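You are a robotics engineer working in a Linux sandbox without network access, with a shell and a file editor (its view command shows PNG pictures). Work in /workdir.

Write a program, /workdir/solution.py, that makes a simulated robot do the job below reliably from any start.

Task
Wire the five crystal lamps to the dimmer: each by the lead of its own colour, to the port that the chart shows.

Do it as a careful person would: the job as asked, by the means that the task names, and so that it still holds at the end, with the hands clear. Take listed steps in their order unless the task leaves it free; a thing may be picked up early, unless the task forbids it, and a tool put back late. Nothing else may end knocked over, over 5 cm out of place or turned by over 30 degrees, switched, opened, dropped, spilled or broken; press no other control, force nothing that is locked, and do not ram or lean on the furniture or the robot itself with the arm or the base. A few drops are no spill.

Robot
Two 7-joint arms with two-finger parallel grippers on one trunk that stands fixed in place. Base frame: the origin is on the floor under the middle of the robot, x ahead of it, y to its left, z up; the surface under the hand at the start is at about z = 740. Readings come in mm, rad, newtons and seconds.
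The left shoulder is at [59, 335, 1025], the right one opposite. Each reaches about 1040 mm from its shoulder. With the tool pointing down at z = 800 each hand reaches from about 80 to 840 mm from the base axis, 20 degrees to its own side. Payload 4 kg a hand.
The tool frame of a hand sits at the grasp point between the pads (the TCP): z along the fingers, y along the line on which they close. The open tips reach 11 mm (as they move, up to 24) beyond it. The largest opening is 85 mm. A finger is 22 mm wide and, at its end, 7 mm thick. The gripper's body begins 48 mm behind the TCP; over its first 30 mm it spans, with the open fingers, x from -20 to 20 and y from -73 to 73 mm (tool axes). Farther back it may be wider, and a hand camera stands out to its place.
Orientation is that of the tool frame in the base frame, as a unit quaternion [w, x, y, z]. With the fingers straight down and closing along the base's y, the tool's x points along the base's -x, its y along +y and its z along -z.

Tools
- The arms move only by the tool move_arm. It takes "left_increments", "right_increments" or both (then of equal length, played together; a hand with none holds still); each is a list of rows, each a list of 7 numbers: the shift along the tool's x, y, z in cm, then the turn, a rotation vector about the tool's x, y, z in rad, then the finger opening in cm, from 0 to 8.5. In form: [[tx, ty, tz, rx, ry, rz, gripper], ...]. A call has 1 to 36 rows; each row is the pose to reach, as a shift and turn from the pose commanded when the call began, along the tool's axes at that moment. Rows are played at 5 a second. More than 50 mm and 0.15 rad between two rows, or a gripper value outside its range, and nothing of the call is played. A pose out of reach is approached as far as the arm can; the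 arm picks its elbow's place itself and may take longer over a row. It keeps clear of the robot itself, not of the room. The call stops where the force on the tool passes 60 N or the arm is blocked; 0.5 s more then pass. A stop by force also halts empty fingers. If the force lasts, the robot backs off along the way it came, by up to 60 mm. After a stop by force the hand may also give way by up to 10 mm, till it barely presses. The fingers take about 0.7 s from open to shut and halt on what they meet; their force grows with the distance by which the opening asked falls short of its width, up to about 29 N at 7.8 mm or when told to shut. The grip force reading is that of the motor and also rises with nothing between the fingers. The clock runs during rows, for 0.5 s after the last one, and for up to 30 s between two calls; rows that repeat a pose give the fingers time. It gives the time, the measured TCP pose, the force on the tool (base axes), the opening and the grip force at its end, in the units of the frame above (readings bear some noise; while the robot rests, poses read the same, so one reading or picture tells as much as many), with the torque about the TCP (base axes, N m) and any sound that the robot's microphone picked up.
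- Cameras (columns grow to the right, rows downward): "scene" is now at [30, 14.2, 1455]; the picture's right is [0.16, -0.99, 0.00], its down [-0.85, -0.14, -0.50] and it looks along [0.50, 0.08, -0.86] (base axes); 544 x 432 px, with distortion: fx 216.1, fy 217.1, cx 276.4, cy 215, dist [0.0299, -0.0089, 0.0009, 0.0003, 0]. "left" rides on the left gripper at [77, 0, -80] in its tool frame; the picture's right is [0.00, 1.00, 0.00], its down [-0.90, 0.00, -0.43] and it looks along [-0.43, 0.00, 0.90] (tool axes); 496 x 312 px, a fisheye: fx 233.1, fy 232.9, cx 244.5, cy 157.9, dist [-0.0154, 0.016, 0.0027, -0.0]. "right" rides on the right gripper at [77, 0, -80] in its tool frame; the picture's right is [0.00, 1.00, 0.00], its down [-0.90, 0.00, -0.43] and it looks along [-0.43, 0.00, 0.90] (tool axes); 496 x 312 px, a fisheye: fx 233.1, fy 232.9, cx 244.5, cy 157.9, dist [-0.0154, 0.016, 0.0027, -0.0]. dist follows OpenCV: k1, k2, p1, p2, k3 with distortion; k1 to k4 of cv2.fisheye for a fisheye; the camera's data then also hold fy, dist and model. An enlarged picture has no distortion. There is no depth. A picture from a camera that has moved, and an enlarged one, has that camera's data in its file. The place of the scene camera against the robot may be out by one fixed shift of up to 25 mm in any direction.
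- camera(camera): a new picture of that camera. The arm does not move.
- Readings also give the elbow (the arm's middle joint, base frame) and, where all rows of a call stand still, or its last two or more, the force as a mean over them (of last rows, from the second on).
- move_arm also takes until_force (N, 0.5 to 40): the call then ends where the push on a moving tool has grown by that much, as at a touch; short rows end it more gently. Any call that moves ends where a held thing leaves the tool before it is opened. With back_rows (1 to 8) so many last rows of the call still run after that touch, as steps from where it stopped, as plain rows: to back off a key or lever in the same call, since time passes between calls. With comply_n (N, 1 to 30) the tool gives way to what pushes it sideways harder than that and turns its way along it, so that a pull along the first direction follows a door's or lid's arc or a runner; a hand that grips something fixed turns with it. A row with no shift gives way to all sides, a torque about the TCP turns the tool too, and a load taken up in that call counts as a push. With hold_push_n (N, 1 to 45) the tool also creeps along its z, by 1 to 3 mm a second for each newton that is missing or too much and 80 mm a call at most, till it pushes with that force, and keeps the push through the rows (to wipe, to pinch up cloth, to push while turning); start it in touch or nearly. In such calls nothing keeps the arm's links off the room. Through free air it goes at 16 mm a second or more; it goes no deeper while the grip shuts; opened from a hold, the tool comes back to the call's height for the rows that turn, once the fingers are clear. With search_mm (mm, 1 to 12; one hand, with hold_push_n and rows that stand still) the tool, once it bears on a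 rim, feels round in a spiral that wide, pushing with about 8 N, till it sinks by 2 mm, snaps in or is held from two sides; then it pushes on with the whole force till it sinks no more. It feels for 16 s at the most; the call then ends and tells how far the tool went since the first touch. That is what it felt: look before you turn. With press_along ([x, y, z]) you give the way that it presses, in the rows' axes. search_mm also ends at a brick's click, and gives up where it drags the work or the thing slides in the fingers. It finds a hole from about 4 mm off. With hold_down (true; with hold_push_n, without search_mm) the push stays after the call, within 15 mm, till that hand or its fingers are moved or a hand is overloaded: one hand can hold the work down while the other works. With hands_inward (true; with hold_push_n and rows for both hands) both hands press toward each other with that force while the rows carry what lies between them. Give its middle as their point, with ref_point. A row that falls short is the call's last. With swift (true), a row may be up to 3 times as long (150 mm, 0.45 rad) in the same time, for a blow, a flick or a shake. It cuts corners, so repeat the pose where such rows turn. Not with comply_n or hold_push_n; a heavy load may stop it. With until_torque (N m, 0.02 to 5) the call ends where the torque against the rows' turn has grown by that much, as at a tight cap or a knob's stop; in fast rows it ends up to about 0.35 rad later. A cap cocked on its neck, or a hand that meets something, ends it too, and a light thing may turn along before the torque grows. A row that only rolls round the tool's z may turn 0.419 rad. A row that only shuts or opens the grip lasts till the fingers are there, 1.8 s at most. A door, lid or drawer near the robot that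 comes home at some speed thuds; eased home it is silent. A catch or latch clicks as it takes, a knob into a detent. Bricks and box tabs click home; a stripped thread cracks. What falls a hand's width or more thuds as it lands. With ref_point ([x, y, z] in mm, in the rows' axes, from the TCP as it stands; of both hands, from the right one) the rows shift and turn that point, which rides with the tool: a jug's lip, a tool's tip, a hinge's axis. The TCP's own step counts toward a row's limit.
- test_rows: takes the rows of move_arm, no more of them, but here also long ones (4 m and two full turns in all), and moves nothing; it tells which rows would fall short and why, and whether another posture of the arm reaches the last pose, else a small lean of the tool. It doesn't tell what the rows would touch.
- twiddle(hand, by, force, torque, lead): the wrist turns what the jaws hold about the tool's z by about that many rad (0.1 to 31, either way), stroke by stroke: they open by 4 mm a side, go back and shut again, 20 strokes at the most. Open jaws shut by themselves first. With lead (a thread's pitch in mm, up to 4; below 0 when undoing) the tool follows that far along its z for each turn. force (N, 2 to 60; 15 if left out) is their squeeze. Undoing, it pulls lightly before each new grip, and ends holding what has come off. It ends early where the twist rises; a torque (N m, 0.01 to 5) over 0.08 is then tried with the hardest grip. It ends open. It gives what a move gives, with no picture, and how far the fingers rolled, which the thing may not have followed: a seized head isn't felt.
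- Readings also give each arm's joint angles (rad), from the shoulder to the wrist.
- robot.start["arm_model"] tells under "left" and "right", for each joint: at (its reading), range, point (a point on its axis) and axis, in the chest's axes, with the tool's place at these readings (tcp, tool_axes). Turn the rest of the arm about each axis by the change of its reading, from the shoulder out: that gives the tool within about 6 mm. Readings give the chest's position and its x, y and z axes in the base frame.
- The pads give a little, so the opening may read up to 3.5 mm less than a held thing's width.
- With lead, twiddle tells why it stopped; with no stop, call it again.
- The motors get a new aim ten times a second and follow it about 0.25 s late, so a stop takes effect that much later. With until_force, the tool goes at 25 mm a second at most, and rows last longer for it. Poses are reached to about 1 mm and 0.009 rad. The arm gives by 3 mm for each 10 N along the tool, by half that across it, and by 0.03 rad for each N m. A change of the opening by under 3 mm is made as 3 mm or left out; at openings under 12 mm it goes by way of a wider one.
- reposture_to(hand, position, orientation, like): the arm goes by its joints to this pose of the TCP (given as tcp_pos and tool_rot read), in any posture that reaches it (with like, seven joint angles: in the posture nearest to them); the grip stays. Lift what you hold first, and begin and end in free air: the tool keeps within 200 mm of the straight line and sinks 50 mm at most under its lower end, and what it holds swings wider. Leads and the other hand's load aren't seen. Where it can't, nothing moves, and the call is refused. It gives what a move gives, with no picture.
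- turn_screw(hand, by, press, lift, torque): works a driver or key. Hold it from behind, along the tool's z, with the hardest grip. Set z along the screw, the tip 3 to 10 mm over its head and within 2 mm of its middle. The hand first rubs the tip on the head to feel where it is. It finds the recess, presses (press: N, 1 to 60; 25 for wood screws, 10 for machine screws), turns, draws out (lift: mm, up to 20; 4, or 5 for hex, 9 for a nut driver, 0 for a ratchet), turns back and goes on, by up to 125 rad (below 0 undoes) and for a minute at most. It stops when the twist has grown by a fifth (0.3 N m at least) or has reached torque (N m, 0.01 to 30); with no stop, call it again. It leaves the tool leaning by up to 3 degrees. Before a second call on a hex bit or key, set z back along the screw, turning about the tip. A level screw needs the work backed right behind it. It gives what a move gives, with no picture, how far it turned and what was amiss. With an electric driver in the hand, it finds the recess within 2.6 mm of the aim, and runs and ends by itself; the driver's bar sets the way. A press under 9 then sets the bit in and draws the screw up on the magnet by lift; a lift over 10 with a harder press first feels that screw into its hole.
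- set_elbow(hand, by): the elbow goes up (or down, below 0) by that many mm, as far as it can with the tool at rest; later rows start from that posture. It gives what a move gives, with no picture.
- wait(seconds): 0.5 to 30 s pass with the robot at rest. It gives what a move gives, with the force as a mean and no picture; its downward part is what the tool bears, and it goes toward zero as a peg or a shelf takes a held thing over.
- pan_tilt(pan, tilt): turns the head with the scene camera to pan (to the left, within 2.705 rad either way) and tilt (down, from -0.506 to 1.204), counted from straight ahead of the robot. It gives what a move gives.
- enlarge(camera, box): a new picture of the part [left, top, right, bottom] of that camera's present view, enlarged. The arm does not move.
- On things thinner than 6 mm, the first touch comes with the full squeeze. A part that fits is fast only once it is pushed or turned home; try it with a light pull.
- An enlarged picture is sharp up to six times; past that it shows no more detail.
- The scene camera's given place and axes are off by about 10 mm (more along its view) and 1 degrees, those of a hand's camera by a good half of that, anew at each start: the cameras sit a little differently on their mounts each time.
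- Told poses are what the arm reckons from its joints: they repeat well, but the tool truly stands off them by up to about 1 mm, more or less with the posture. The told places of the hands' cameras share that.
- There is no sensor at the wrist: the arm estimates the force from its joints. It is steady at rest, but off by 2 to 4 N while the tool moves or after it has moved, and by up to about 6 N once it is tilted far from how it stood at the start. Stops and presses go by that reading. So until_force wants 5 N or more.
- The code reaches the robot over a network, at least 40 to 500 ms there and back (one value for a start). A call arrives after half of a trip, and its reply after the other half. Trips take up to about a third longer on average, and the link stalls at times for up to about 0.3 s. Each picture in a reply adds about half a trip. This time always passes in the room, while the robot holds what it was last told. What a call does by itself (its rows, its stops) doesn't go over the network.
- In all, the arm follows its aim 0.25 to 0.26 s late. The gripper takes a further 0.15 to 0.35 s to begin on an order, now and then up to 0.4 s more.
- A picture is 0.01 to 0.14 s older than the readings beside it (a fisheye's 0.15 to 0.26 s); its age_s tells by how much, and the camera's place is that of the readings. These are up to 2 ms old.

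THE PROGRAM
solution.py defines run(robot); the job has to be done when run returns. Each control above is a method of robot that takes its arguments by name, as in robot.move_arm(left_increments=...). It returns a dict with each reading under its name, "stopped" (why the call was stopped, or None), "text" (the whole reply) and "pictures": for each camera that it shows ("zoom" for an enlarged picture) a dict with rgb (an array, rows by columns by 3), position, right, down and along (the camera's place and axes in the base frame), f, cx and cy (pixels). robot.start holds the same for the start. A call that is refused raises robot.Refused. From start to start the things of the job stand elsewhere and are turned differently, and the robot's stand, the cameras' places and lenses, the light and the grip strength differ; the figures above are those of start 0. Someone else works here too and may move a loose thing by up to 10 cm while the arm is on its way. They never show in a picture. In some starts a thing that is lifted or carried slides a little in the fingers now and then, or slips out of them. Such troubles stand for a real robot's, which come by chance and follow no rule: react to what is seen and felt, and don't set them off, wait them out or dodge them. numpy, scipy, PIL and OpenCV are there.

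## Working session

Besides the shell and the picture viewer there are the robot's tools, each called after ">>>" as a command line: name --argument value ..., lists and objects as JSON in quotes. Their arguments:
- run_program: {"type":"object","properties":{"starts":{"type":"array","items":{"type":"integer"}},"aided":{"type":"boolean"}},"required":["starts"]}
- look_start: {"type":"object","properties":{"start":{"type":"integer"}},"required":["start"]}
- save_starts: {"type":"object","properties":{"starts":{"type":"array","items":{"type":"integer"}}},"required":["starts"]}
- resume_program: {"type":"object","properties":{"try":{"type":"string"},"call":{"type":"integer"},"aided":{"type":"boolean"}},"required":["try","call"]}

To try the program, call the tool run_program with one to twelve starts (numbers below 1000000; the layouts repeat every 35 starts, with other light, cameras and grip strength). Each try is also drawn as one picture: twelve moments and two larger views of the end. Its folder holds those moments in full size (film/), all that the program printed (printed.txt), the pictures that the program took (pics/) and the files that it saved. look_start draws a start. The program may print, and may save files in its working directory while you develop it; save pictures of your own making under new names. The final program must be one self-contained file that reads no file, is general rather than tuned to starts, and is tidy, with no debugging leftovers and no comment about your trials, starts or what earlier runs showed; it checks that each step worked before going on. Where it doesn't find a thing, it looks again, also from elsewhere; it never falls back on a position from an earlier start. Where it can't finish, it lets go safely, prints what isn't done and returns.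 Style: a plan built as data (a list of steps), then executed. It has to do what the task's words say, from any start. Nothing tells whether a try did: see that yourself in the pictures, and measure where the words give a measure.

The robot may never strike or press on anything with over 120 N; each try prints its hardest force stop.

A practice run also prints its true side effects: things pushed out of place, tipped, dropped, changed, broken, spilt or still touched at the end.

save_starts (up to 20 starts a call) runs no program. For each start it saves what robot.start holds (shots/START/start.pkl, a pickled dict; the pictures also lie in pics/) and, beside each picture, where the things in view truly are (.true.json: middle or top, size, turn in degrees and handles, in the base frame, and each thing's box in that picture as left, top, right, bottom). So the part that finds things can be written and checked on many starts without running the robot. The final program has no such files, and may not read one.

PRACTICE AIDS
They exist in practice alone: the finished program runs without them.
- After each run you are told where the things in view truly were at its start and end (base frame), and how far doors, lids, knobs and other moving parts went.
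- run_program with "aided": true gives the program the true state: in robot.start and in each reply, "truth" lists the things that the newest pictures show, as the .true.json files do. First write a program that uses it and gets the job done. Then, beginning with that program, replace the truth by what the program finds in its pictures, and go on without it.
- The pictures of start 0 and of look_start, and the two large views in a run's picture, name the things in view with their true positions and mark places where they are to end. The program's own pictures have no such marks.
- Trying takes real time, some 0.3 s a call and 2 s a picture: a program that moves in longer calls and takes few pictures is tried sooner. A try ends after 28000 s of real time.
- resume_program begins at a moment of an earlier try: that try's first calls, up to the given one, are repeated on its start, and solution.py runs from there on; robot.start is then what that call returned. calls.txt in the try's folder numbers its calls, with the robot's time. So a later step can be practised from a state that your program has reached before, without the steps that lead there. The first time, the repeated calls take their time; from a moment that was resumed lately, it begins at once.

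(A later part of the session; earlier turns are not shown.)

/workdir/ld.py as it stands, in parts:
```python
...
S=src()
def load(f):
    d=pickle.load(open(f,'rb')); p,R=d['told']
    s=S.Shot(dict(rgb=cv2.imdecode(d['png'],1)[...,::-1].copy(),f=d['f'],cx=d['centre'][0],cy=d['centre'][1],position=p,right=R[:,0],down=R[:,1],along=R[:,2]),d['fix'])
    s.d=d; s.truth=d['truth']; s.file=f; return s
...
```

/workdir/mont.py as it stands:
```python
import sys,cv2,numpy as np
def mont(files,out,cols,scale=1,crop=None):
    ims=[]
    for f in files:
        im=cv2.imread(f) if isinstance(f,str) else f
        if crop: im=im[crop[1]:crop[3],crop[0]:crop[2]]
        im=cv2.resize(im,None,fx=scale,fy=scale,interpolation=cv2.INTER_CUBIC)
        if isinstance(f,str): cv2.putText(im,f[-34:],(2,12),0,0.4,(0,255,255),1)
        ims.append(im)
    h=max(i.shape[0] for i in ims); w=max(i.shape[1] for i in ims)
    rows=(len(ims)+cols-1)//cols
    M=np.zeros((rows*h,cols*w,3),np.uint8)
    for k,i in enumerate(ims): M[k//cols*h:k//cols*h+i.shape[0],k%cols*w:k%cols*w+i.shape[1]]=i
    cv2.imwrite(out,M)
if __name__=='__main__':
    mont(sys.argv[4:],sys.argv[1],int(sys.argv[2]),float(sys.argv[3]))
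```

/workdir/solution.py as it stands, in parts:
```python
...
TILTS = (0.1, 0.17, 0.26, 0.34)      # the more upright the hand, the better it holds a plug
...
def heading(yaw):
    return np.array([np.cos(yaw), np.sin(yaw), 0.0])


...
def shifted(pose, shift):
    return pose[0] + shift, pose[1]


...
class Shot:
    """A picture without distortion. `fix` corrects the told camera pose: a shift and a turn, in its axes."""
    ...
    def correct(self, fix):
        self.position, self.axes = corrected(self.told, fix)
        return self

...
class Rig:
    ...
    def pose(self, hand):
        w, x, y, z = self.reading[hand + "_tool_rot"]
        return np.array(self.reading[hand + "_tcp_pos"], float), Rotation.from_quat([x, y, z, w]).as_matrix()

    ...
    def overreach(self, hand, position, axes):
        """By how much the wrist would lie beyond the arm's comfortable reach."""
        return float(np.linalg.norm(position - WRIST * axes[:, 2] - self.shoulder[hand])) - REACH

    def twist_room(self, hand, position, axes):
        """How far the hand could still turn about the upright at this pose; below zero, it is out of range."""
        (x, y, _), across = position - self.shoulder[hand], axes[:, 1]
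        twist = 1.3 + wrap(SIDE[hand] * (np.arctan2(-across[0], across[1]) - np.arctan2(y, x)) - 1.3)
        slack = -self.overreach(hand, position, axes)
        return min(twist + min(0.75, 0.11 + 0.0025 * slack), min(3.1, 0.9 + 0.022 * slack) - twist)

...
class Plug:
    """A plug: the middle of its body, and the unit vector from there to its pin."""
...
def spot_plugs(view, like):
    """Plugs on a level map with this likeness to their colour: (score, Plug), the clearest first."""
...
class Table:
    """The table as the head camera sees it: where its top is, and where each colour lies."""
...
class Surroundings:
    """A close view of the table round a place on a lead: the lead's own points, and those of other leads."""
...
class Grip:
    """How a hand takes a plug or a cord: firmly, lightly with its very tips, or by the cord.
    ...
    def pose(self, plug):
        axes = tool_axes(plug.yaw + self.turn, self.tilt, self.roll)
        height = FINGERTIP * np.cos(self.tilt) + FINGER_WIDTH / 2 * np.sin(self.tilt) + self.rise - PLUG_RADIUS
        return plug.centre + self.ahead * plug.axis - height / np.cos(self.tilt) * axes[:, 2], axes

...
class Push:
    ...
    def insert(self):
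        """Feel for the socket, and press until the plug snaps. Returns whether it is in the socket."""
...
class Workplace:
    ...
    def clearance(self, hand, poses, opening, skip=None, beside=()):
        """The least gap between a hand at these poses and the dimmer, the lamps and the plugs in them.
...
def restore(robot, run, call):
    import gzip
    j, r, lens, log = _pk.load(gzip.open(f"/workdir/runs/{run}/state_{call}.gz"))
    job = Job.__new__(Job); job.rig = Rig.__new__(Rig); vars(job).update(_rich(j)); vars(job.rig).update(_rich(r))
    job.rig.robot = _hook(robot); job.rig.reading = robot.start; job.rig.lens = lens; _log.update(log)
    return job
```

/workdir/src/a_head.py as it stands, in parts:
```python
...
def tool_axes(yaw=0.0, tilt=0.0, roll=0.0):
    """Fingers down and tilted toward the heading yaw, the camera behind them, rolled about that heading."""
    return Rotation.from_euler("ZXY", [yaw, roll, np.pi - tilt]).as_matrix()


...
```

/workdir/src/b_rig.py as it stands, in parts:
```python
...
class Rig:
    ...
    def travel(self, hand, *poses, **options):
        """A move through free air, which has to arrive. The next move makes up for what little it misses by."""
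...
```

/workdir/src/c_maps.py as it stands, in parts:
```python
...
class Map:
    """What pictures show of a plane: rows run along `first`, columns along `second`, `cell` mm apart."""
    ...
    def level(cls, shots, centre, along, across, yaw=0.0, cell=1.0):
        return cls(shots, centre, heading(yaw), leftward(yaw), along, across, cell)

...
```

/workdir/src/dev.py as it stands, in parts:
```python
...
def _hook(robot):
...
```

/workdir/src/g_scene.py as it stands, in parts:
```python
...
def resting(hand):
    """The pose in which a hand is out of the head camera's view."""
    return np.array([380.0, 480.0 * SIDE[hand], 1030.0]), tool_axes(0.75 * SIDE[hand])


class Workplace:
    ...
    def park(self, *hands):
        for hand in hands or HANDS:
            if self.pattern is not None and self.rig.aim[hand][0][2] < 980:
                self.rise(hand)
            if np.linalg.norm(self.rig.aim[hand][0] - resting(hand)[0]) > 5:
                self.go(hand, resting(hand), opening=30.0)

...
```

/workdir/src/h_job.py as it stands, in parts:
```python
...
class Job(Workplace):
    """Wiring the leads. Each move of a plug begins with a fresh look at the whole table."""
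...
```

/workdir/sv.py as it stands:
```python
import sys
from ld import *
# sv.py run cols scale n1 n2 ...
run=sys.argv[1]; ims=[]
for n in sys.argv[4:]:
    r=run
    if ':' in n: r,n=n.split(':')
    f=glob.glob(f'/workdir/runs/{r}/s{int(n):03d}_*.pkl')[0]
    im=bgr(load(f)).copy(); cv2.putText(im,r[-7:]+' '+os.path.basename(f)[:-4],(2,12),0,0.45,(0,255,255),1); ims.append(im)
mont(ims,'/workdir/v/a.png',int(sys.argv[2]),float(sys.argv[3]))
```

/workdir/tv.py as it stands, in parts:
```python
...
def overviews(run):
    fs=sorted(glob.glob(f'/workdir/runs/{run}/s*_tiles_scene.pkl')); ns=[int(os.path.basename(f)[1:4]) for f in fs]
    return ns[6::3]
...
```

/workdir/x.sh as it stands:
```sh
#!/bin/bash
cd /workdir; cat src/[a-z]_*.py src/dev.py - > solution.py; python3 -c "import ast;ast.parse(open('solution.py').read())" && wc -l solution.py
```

View /workdir/v/a.png

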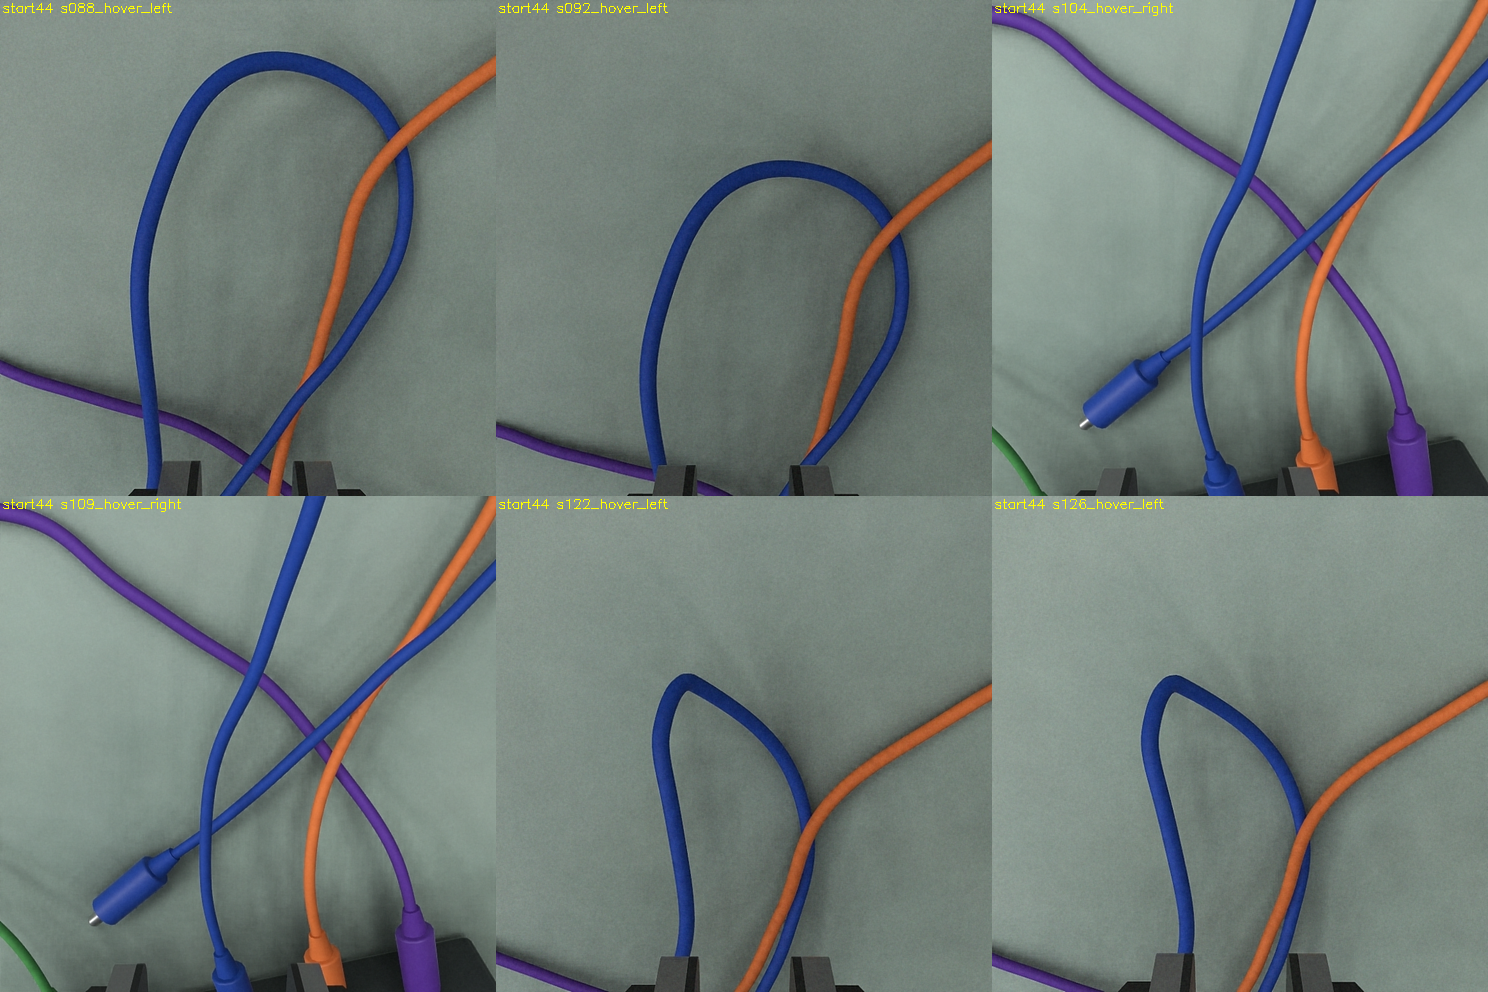

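```bash
cd /workdir; cat src/e_measure.py | sed -n 95,200p
```

```text
def silhouette(shot, plug, margin=0.0):
    """How much of each pixel the plug's body and cone cover."""
    across = np.cross(UP, plug.axis)
    across /= np.linalg.norm(across)
    rim = circle(1.0, 24) @ np.array([across, np.cross(plug.axis, across)])
    mask = np.zeros(shot.rgb.shape[:2], np.uint8)
    for ends in (((BODY / 2, 6.9), (-BODY / 2, 6.9)), ((-BODY / 2, 4.5), (-BODY / 2 - CONE, 3.0))):
        uv = shot.project(np.concatenate([plug.centre + along * plug.axis + (radius + margin) * rim
                                          for along, radius in ends]))
        cv2.fillConvexPoly(mask, cv2.convexHull(np.round(16 * uv).astype(np.int32)), 255, cv2.LINE_AA, 4)
    return mask / np.float32(255)


def fit_plug(shot, like, plug):
    """A plug that lies on the table, fitted to its outline; and the share of that outline which it fills."""
    evidence = cv2.GaussianBlur(like, (0, 0), 0.6 * shot.scale(plug.centre)) - 0.5

    def placed(x):
        return Plug(plug.centre + [x[0], x[1], 0], heading(plug.yaw + x[2] / 20))

    best = minimize(lambda x: -(evidence * silhouette(shot, placed(x))).sum(), np.zeros(3), method="Nelder-Mead",
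                    options={"initial_simplex": np.vstack([np.zeros(3), 2 * np.eye(3)]), "xatol": 0.05, "fatol": 5}).x
    mask = silhouette(shot, placed(best))
    return placed(best), float((like * mask).sum() / max(mask.sum(), 1.0))


def plug_offsets(shot, colour, plug):
    """How far ahead of this place a gripped plug rests and how far its nose points down, from its rims."""
    rims = [(BODY / 2, 6.0, 1, range(-40, 41, 10)), (-BODY / 2, 6.0, -1, (-135, -127, -120, -112, 112, 120, 127, 135)),
            (-BODY / 2, 6.0, 0, range(-45, 46, 15)), (-BODY / 2 - CONE, 3.0, 0, range(-60, 61, 20))]
    along, across, up, outward, weights = np.array([
        (place, radius * np.sin(angle), radius * np.cos(angle), outward, 1 / len(angles))
        for place, radius, outward, angles in rims for angle in np.radians(angles)]).T
    shifts, pitches = np.array(list(product(np.arange(-12, 12.1, 0.2), np.arange(-0.12, 0.3, 0.01)))).T
    cos, sin = np.cos(pitches)[:, None], np.sin(pitches)[:, None]
    local = shifts[:, None] + cos * along + sin * up, across, BODY / 2 * abs(sin) - sin * along + cos * up
    points = plug.centre + np.stack(np.broadcast_arrays(*local), -1) @ plug.frame

    def step(layers, width):
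        ahead, behind = (shot.project(points + side * width * plug.axis) for side in (1, -1))
        return np.array([sample(layer, behind) - sample(layer, ahead) for layer in layers])

    log = np.log(cv2.GaussianBlur(shot.rgb.astype(np.float32), (0, 0), 1.0) + 20)
    edges = np.minimum(np.linalg.norm(step(cv2.split(log), 0.5), axis=0), 0.6)
    outline = outward * step([Tones(shot.rgb, shot.scale(plug.centre)).likeness(colour)], 3.0)[0]
    best = np.argmax((edges + 0.4 * outline) @ weights)
    return float(shifts[best]), float(pitches[best])


def strange_share(shot, colour, plug):
    """The share of a held plug's outline in which something of another colour is seen."""
    inside = silhouette(shot, plug, -2.2) > 0.5
    return float(Tones(shot.rgb).unlike(colour)[inside].mean()) if inside.any() else 1.0


class Surroundings:
    """A close view of the table round a place on a lead: the lead's own points, and those of other leads."""

    def __init__(self, shot, colour, place, fixtures):
        self.view = view = Map.level([shot], place.centre, (-70, 60), (-60, 60), place.yaw, cell=0.5)
        tones, free = Tones(view.rgb, 2.0), view.shown & ~view.hidden_by(fixtures)
        self.like = tones.likeness(colour) * free
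        others = (np.max([tones.likeness(other) for other in COLOURS if other != colour], 0) > 0.5) & free
        self.own, self.others = (morph(mask, cv2.MORPH_OPEN, 5) for mask in (self.like > 0.5, others))
        self.grey = tones.strength < 0.4

    def coordinates(self, place):
        return np.moveaxis((self.view.points - place.centre) @ place.frame[:2].T, -1, 0)

    def cord_near(self, place):
        """The stretch of the lead's own cord that runs past this place, if there is one."""
        along, across = self.coordinates(place)
        labels, count = ndimage.label(self.own & (abs(along) < 14) & (abs(across) < 32))
        stretches = [(along[labels == k], across[labels == k]) for k in range(1, count + 1)]
        lines = [np.polyfit(a, b, 1) for a, b in stretches if np.ptp(a) > 22 and len(a) < 4 * 9 * 28]
        if not lines:
            return None
        slope, aside = min(lines, key=lambda line: abs(line[1]))
        return Plug(place.centre + aside * place.frame[1], heading(place.yaw + np.arctan(slope)))

    def obstacles(self, place):
        """What is not this plug or stretch of cord, with its coordinates."""
        along, across = self.coordinates(place)
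        pin = self.grey & (abs(along - BODY / 2 - PIN / 2) < 8) & (abs(across) < 4)
        found = self.others & ~pin | self.own & (abs(across) > 11) & (along > -BODY / 2 - CONE)
        return along[found], across[found]

    def in_the_way(self, place, half_width):
        """The area of other cords in a strip across this place, as long as the fingers are wide."""
        along, across = self.obstacles(place)
        return 0.25 * np.count_nonzero((abs(along - 2) < 17) & (abs(across) < half_width))

    def way_out(self, plug):
        """How far the plug has to be drawn back to get it from under what lies on its nose."""
        along, across = self.obstacles(plug)
        over = along[(abs(across) < 4) & (along > 0) & (along < 30)]
        return 38 - float(over.min()) if len(over) > 20 else 0.0
```

```bash
cd /workdir; cat ld.py | head -30; cat > off.py <<'EOF'
import sys,glob,pickle,gzip,importlib.util,numpy as np,cv2,os
os.makedirs('/tmp/off',exist_ok=True); os.chdir('/tmp/off')
spec=importlib.util.spec_from_file_location('S','/workdir/solution.py'); S=importlib.util.module_from_spec(spec); sys.modules['S']=S; spec.loader.exec_module(S)
np.set_printoptions(precision=2,suppress=True,linewidth=170)
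class Stub:
    Refused=KeyError; start=pickle.load(open('/workdir/shots/0/start.pkl','rb'))
def job(run,call): return S.restore(Stub(),run,call)
def shot(run,n):
    d=pickle.load(open(glob.glob(f'/workdir/runs/{run}/s{n:03d}_*.pkl')[0],'rb')); s=S.Shot.__new__(S.Shot); s.rgb=cv2.imdecode(d['png'],1)[...,::-1].copy(); s.f=d['f']; s.centre=d['centre']; s.told=d['told']; s.correct(d['fix']); s.d=d; s.truth=d['truth']; return s
def table(j,run,n): return S.Table([shot(run,n+k) for k in (1,2,3)],j.dimmer,j.fixtures)
def plug(x,y,deg): return S.Plug(np.array([x,y,S.PLUG_Z]),S.heading(np.radians(deg)))
F=S._fmt
EOF
cat > /tmp/t.py <<'EOF'
import sys; sys.path.insert(0,'/workdir')
from off import *
j=job('044_start44',313); p=plug(670.8,50.3,-60)
for hand in S.HANDS:
  for tilt in S.TILTS[:3]:
    for turn in (0,.2,.4,.6,-.4,np.pi):
        g=S.Grip(hand,tilt,'firm',turn); poses=[S.shifted(g.pose(p),h*S.UP) for h in (0,90)]
        print(hand,tilt,round(turn,1),'over',F([j.rig.overreach(hand,*q) for q in poses]),'twist',F([j.rig.twist_room(hand,*q) for q in poses]),'gap',F(j.clearance(hand,poses,g.opening)))
s=shot('044_start44',104); near=S.Surroundings(s,'blue',plug(650.8,92.3,-37.5),j.fixtures)
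print([(round(a,2),F(b)) for a,b in S.spot_plugs(near.view,near.like)])
cv2.imwrite('/workdir/v/a.png',cv2.resize(np.hstack([near.view.rgb[...,::-1],np.dstack([near.like*255]*3)]).astype(np.uint8),None,fx=2,fy=2))
EOF
python3 /tmp/t.py
```

```text
import pickle,glob,cv2,numpy as np,os
def src(*names):
    g={'__name__':'sol'}
    import sys,types
    m=types.ModuleType('sol'); sys.modules['sol']=m
    for f in sorted(glob.glob('/workdir/src/[a-z]_*.py')): exec(compile(open(f).read(),f,'exec'),m.__dict__)
    return m
S=src()
def load(f):
    d=pickle.load(open(f,'rb')); p,R=d['told']
    s=S.Shot(dict(rgb=cv2.imdecode(d['png'],1)[...,::-1].copy(),f=d['f'],cx=d['centre'][0],cy=d['centre'][1],position=p,right=R[:,0],down=R[:,1],along=R[:,2]),d['fix'])
    s.d=d; s.truth=d['truth']; s.file=f; return s
def shots(run,pat='*'): return [load(f) for f in sorted(glob.glob(f'/workdir/runs/{run}/s[0-9]*{pat}*.pkl'))]
def bgr(s): return np.ascontiguousarray((s.rgb if hasattr(s,'rgb') else s)[...,::-1])
from mont import mont
left 0.1 0 over [-66.8 -54.2] twist [-0.34 -0.37] gap 2.0
left 0.1 0.2 over [-70.2 -57.4] twist [-0.13 -0.16] gap -1.3
left 0.1 0.4 over [-72.3 -59.5] twist [0.07 0.043] gap -2.9
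left 0.1 0.6 over [-73.1 -60.3] twist [0.28 0.25] gap -1.9
left 0.1 -0.4 over [-57.1 -44.6] twist [-0.76 -0.80] gap 5.6
left 0.1 3.1 over [-13.6 -1.9] twist [-1.3 -1.6] gap 6.0
left 0.17 0 over [-85.0 -72.3] twist [-0.30 -0.33] gap 0.93
left 0.17 0.2 over [-90.9 -78.1] twist [-0.08 -0.11] gap -1.5
left 0.17 0.4 over [-94.6 -81.7] twist [0.13 0.10] gap -2.1
left 0.17 0.6 over [-96.0 -83.1] twist [0.33 0.30] gap -0.24
left 0.17 -0.4 over [-68.1 -55.8] twist [-0.74 -0.77] gap 4.5
left 0.17 3.1 over [5.3 16.4] twist [-1.7 -2.0] gap 5.8
left 0.26 0 over [-107.9 -95.6] twist [-0.24 -0.27] gap -0.22
left 0.26 0.2 over [-117.2 -104.7] twist [-0.015 -0.047] gap -1.5
left 0.26 0.4 over [-123.1 -110.5] twist [0.20 0.17] gap -0.85
left 0.26 0.6 over [-125.3 -112.6] twist [0.41 0.38] gap 2.1
left 0.26 -0.4 over [-81.4 -69.6] twist [-0.71 -0.74] gap 1.8
left 0.26 3.1 over [29.6 39.7] twist [-2.3 -2.5] gap 3.1
right 0.1 0 over [6.4 17.8] twist [-0.86 -1.1] gap 2.0
right 0.1 0.2 over [-0.10 11.4] twist [-0.51 -0.77] gap -1.3
right 0.1 0.4 over [-6.5 5.1] twist [-0.17 -0.43] gap -2.9
right 0.1 0.6 over [-12.4 -0.72] twist [0.16 -0.10] gap -1.9
right 0.1 -0.4 over [18.8 30.0] twist [-1.5 -1.8] gap 5.6
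right 0.1 3.1 over [3.7 15.1] twist [-1.4 -1.5] gap 6.0
right 0.17 0 over [8.6 19.7] twist [-0.91 -1.1] gap 0.93
right 0.17 0.2 over [-2.5 8.8] twist [-0.46 -0.71] gap -1.5
right 0.17 0.4 over [-13.3 -1.9] twist [-0.023 -0.27] gap -2.1
right 0.17 0.6 over [-23.6 -12.0] twist [0.40 0.15] gap -0.24
right 0.17 -0.4 over [29.5 40.3] twist [-1.8 -2.0] gap 4.5
right 0.17 3.1 over [4.0 15.1] twist [-1.4 -1.5] gap 5.8
right 0.26 0 over [12.3 22.6] twist [-0.99 -1.2] gap -0.22
right 0.26 0.2 over [-4.5 6.0] twist [-0.42 -0.65] gap -1.5
right 0.26 0.4 over [-21.2 -10.4] twist [0.15 -0.09] gap -0.85
right 0.26 0.6 over [-37.1 -26.0] twist [0.70 0.45] gap 2.1
right 0.26 -0.4 over [43.8 53.7] twist [-2.1 -2.3] gap 1.8
right 0.26 3.1 over [5.2 15.7] twist [-1.4 -1.5] gap 3.1
[(1.5, '(672.6,51.0,746.8|-67.5)'), (1.07, '(648.2,90.5,746.8|127.5)'), (0.9, '(708.4,80.3,746.8|0.0)')]
```

View /workdir/v/a.png

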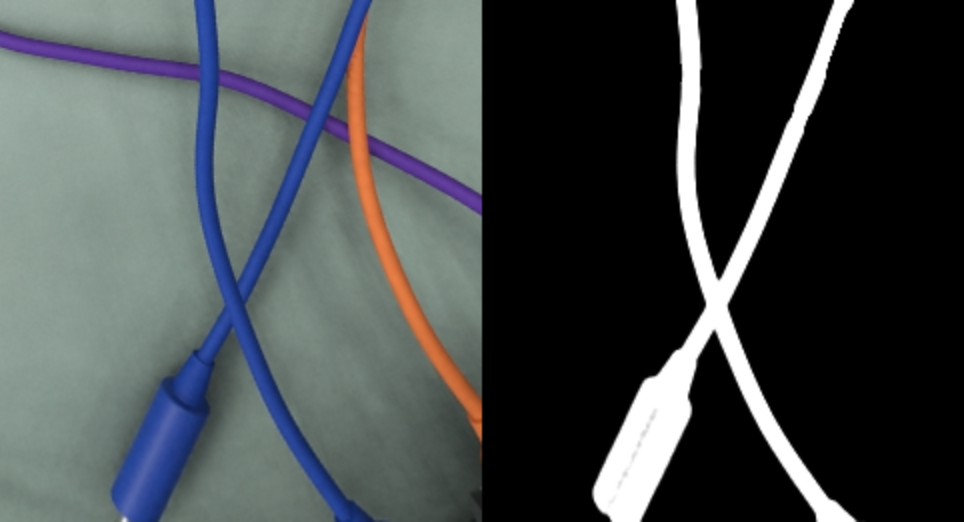

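```bash
cd /workdir; cat > fin.py <<'EOF'
import sys; sys.path.insert(0,'/workdir')
from off import *
from mont import mont
ims=[]
for pat in sys.argv[2:]:
  for d in sorted(glob.glob('/workdir/runs/'+pat)):
    r=os.path.basename(d); ns=sorted(int(os.path.basename(f)[1:4]) for f in glob.glob(d+'/s*_tiles_scene.pkl'))[-3:]
    m=S.Map.level([shot(r,n) for n in ns],np.array([0,0,S.PLUG_Z]),(390,800),(-560,480),cell=1.5)
    im=np.ascontiguousarray(np.clip(m.rgb,0,255).astype(np.uint8)[::-1,::-1,::-1]); cv2.putText(im,r,(2,268),0,0.5,(0,0,255),1); ims.append(im)
mont(ims,'/workdir/v/a.png',int(sys.argv[1]),1.0)
EOF
python3 fin.py 2 '044_start35' '044_start4[13567]' '044_start5*' '043_start3[78]'
```

```text
(no output)
```

View /workdir/v/a.png

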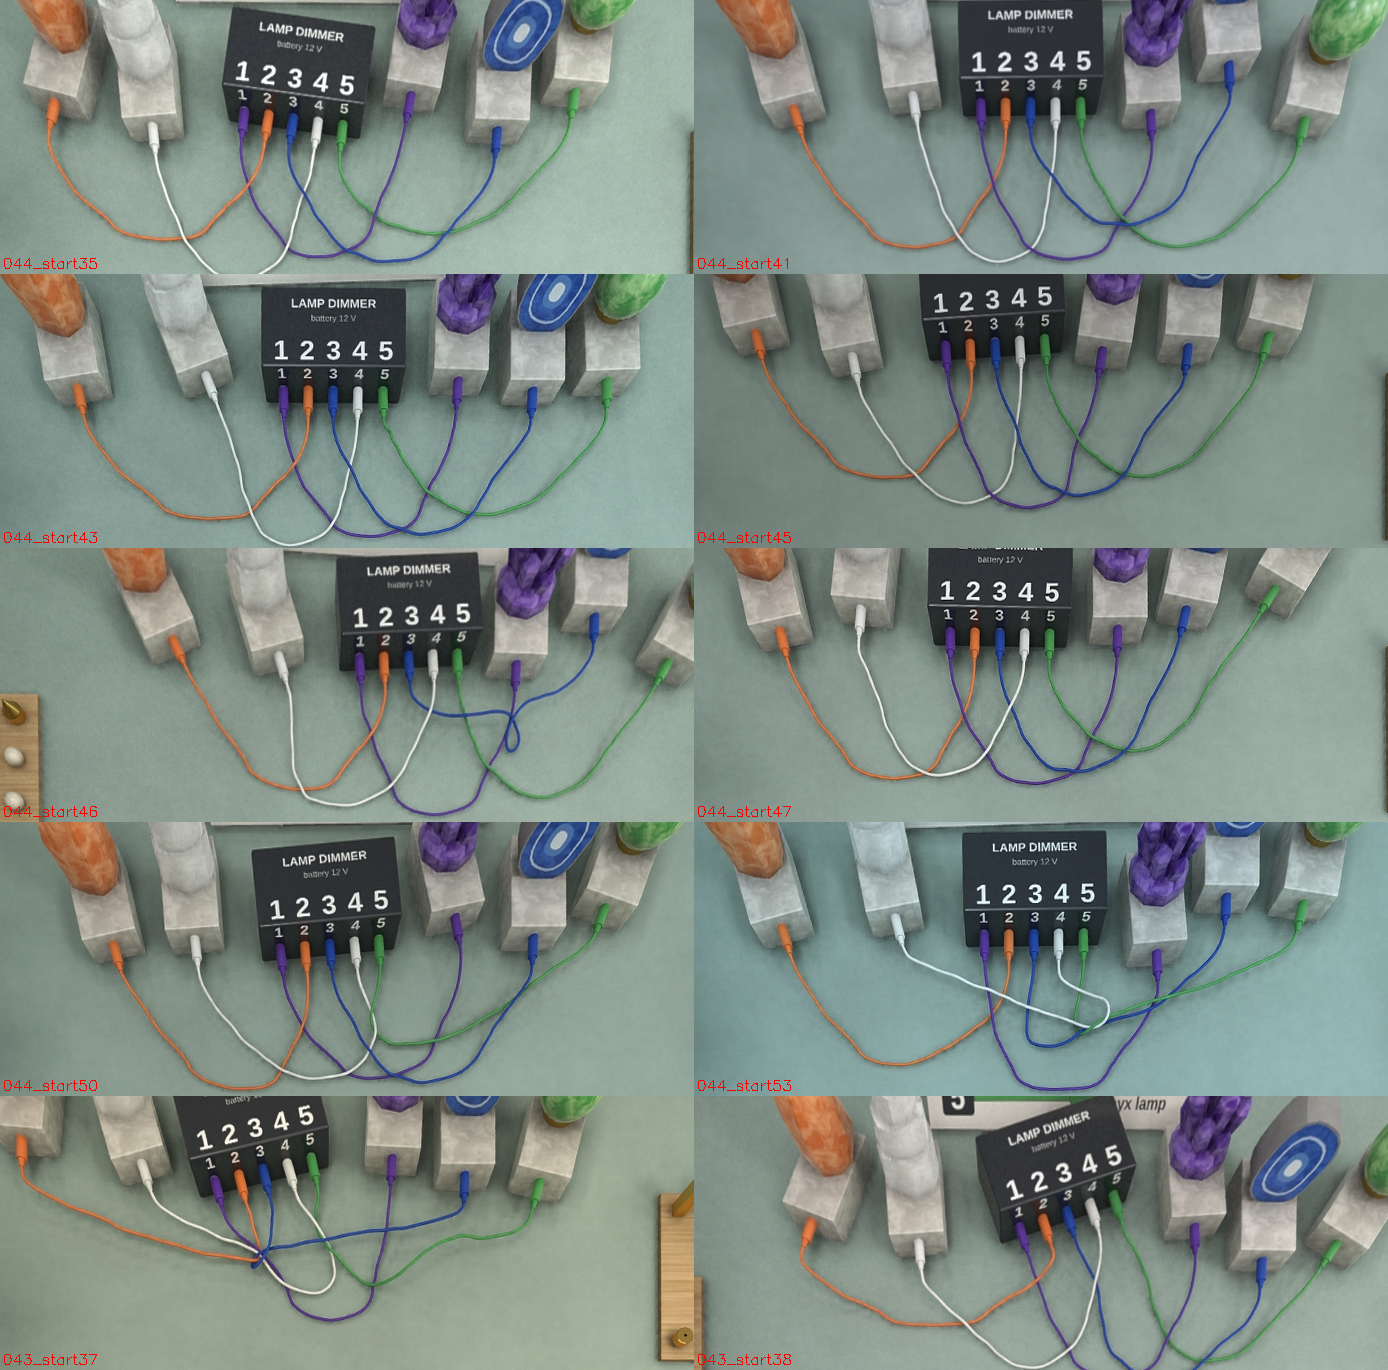

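```bash
cd /workdir; ./x.sh <<'EOF'
def run(robot):
    job = Job(_hook(robot)); rig = job.rig
    J = lambda h: np.round(rig.reading[h + "_joint angles"], 2).tolist()
    job.park("left"); print("left", J("left"), rig.reading["left_elbow"], rig.reading["time_s"])
    print("right0", J("right"))
    p, a = resting("right"); x, y, z, w = Rotation.from_matrix(a).as_quat()
    r = robot.reposture_to(hand="right", position=p.tolist(), orientation=[w, x, y, z], like=J("left"))
    rig.reading = r; print(r["text"][:300]); print("right", J("right"), r["right_elbow"], r["time_s"], rig.pose("right")[0] - p)
    rig.aim["right"] = rig.pose("right")
    for pos, yaw in (((600, -100, 900), 0), ((500, -300, 900), -2.5), ((450, 0, 900), 0.5)):
        rig.travel("right", (np.array(pos, float), tool_axes(yaw, 0.1))); a = J("right")
        rig.travel("right", resting("right")); print(a, "rest", J("right"))
EOF
```

```text
1993 solution.py
```

>>> run_program --starts '[46]' --aided true

```text
start 46: the program ran to its end; ended at 40 s after 8 calls; force stops 0; side effects: none; picture: runs/046_start46/film.png
truly, at the start (base frame, mm): orange lead middle [353.0, 95.0, 743.0]; orange plug middle [496.0, 68.0, 747.0], turned -124.0 degrees; orange plug middle [430.0, -28.0, 747.0], turned -124.0 degrees; white lead middle [334.0, -408.0, 742.0]; white plug middle [478.0, -390.0, 747.0], turned -106.0 degrees; white plug middle [446.0, -501.0, 747.0], turned -106.0 degrees; purple lead middle [350.0, -246.0, 744.0]; purple plug middle [465.0, -161.0, 747.0], turned -79.0 degrees; purple plug middle [496.0, -274.0, 747.0], turned -78.0 degrees; blue lead middle [393.0, 253.0, 743.0]; blue plug middle [537.0, 269.0, 747.0], turned -107.0 degrees; blue plug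 middle [503.0, 158.0, 747.0], turned -107.0 degrees; green lead middle [365.0, -138.0, 743.0]; green plug middle [502.0, -91.0, 747.0], turned -94.0 degrees; green plug middle [494.0, -206.0, 747.0], turned -94.0 degrees; selenite lamp middle [683.0, 78.0, 840.0], turned -74.0 degrees
truly, at the end (base frame, mm): orange lead middle [353.0, 95.0, 743.0]; orange plug middle [496.0, 68.0, 747.0], turned -124.0 degrees; orange plug middle [430.0, -28.0, 747.0], turned -124.0 degrees; white lead middle [334.0, -408.0, 742.0]; white plug middle [478.0, -390.0, 747.0], turned -106.0 degrees; white plug middle [446.0, -501.0, 747.0], turned -106.0 degrees; purple lead middle [350.0, -246.0, 744.0]; purple plug middle [465.0, -161.0, 747.0], turned -79.0 degrees; purple plug middle [496.0, -274.0, 747.0], turned -78.0 degrees; blue lead middle [393.0, 253.0, 743.0]; blue plug middle [537.0, 269.0, 747.0], turned -107.0 degrees; blue plug middle [503.0, 158.0, 747.0], turned -107.0 degrees; green lead middle [365.0, -138.0, 743.0]; green plug middle [502.0, -91.0, 747.0], turned -94.0 degrees; green plug middle [494.0, -206.0, 747.0], turned -94.0 degrees; end ball middle [414.0, 450.0, 758.0], turned -90.0 degrees
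left [-0.67, 0.15, -0.26, 1.76, 0.04, 1.24, 2.79] [102.9, 371.1, 1441.2] 2.8
right0 [0.78, 0.36, 1.31, 1.6, -0.35, 1.45, -2.58]
time_s: 19.2
left_tcp_pos: [379.8, 479.9, 1030.2]
left_tool_rot: [0.0, -0.365, 0.931, 0.0]
left_force: [-0.7, 0.5, 0.8]
left_ft_torque: [-0.19, -0.07, 0.0]
left_gripper_width: 30.0
left_grasp_force: 0.0
left_joint angles: [-0.67, 0.147, -0.264, 1.761, 0.04, 1.241, 2.791]
left_elbow: [102.9, 371.1, 1
right [-0.62, 0.14, -0.21, 1.76, 0.03, 1.25, 2.8] [105.1, -368.8, 1440.9] 19.2 [ 0.1  0.5 -0.1]
[0.17, 0.76, -0.48, 1.3, 0.43, 1.08, 2.44] rest [-0.69, 0.15, -0.28, 1.76, 0.04, 1.24, 2.79]
[0.07, 0.54, -0.06, 1.66, 0.1, 1.05, 0.46] rest [-0.71, 0.14, -0.3, 1.77, 0.04, 1.23, 2.8]
[0.31, 0.66, -0.66, 1.59, 0.51, 0.97, 2.51] rest [-0.71, 0.15, -0.31, 1.76, 0.04, 1.24, 2.78]
```

```bash
cd /workdir; grep -H " hold " runs/04[34]_start*/log.txt | awk '{for(i=1;i<=NF;i++) if($i=="hold"){s=$(i+3);p=$(i+4); ts=$(i+6); gsub(/\[/,"",ts); tilt=$NF; gsub(/\]/,"",tilt); d=s-ts; e=p-(90-tilt); if(d>3||d<-3||e>4||e<-4) print $1,$2,"shift",s,ts,"pitch",p,90-tilt}}' | sed 's/runs.//; s/.log.txt//' ; grep -c " hold " runs/04[34]_start*/log.txt | awk -F: '{s+=$2} END{print s}'
```

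```text
043_start37:c365 s103 shift 3.6 -6.2 pitch 9.2 -10
043_start38:c98 s41 shift -9.6 -2.0 pitch -6.9 4
043_start38:c102 s42 shift 4.4 5.1 pitch -4.0 4
043_start38:c487 s124 shift 0.80 -1.2 pitch 2.9 7
043_start51:c484 s132 shift -12.0 -15.4 pitch -0.57 0
044_start35:c406 s111 shift 3.2 -2.6 pitch -1.7 1
044_start41:c67 s35 shift 0.20 1.1 pitch 5.2 1
044_start41:c157 s53 shift -0.80 -1.3 pitch 8.6 2
044_start41:c415 s111 shift 1.00 -2.6 pitch -0.57 0
044_start41:c456 s118 shift 1.6 -3.0 pitch 5.7 11
044_start43:c221 s69 shift 1.4 -8.9 pitch 4.0 -19
044_start43:c225 s70 shift -1.0 -11.1 pitch -6.9 -19
044_start43:c238 s72 shift 10.4 -9.0 pitch -5.7 -23
044_start44:c502 s156 shift -1.0 -1.5 pitch 10.9 0
044_start45:c395 s105 shift 5.6 1.1 pitch -0.000 7
044_start48:c298 s84 shift 0.60 -1.3 pitch 4.6 9
044_start48:c360 s98 shift -0.80 -2.2 pitch -6.9 -12
044_start48:c364 s99 shift -0.20 -1.4 pitch -6.9 -12
044_start49:c102 s41 shift -8.4 -4.0 pitch -6.9 7
044_start49:c106 s42 shift -7.4 -5.7 pitch -6.3 5
044_start49:c110 s43 shift -8.2 -4.5 pitch -6.9 7
044_start49:c233 s66 shift -0.20 -3.5 pitch 1.7 0
044_start49:c493 s138 shift -0.40 -3.5 pitch 0.57 0
464
```

```bash
cd /workdir; python3 sv.py 044_start49 4 0.7 41 43 044_start43:68 044_start43:69 044_start41:53 043_start38:41 044_start48:98 044_start35:111
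```

```text
(no output)
```

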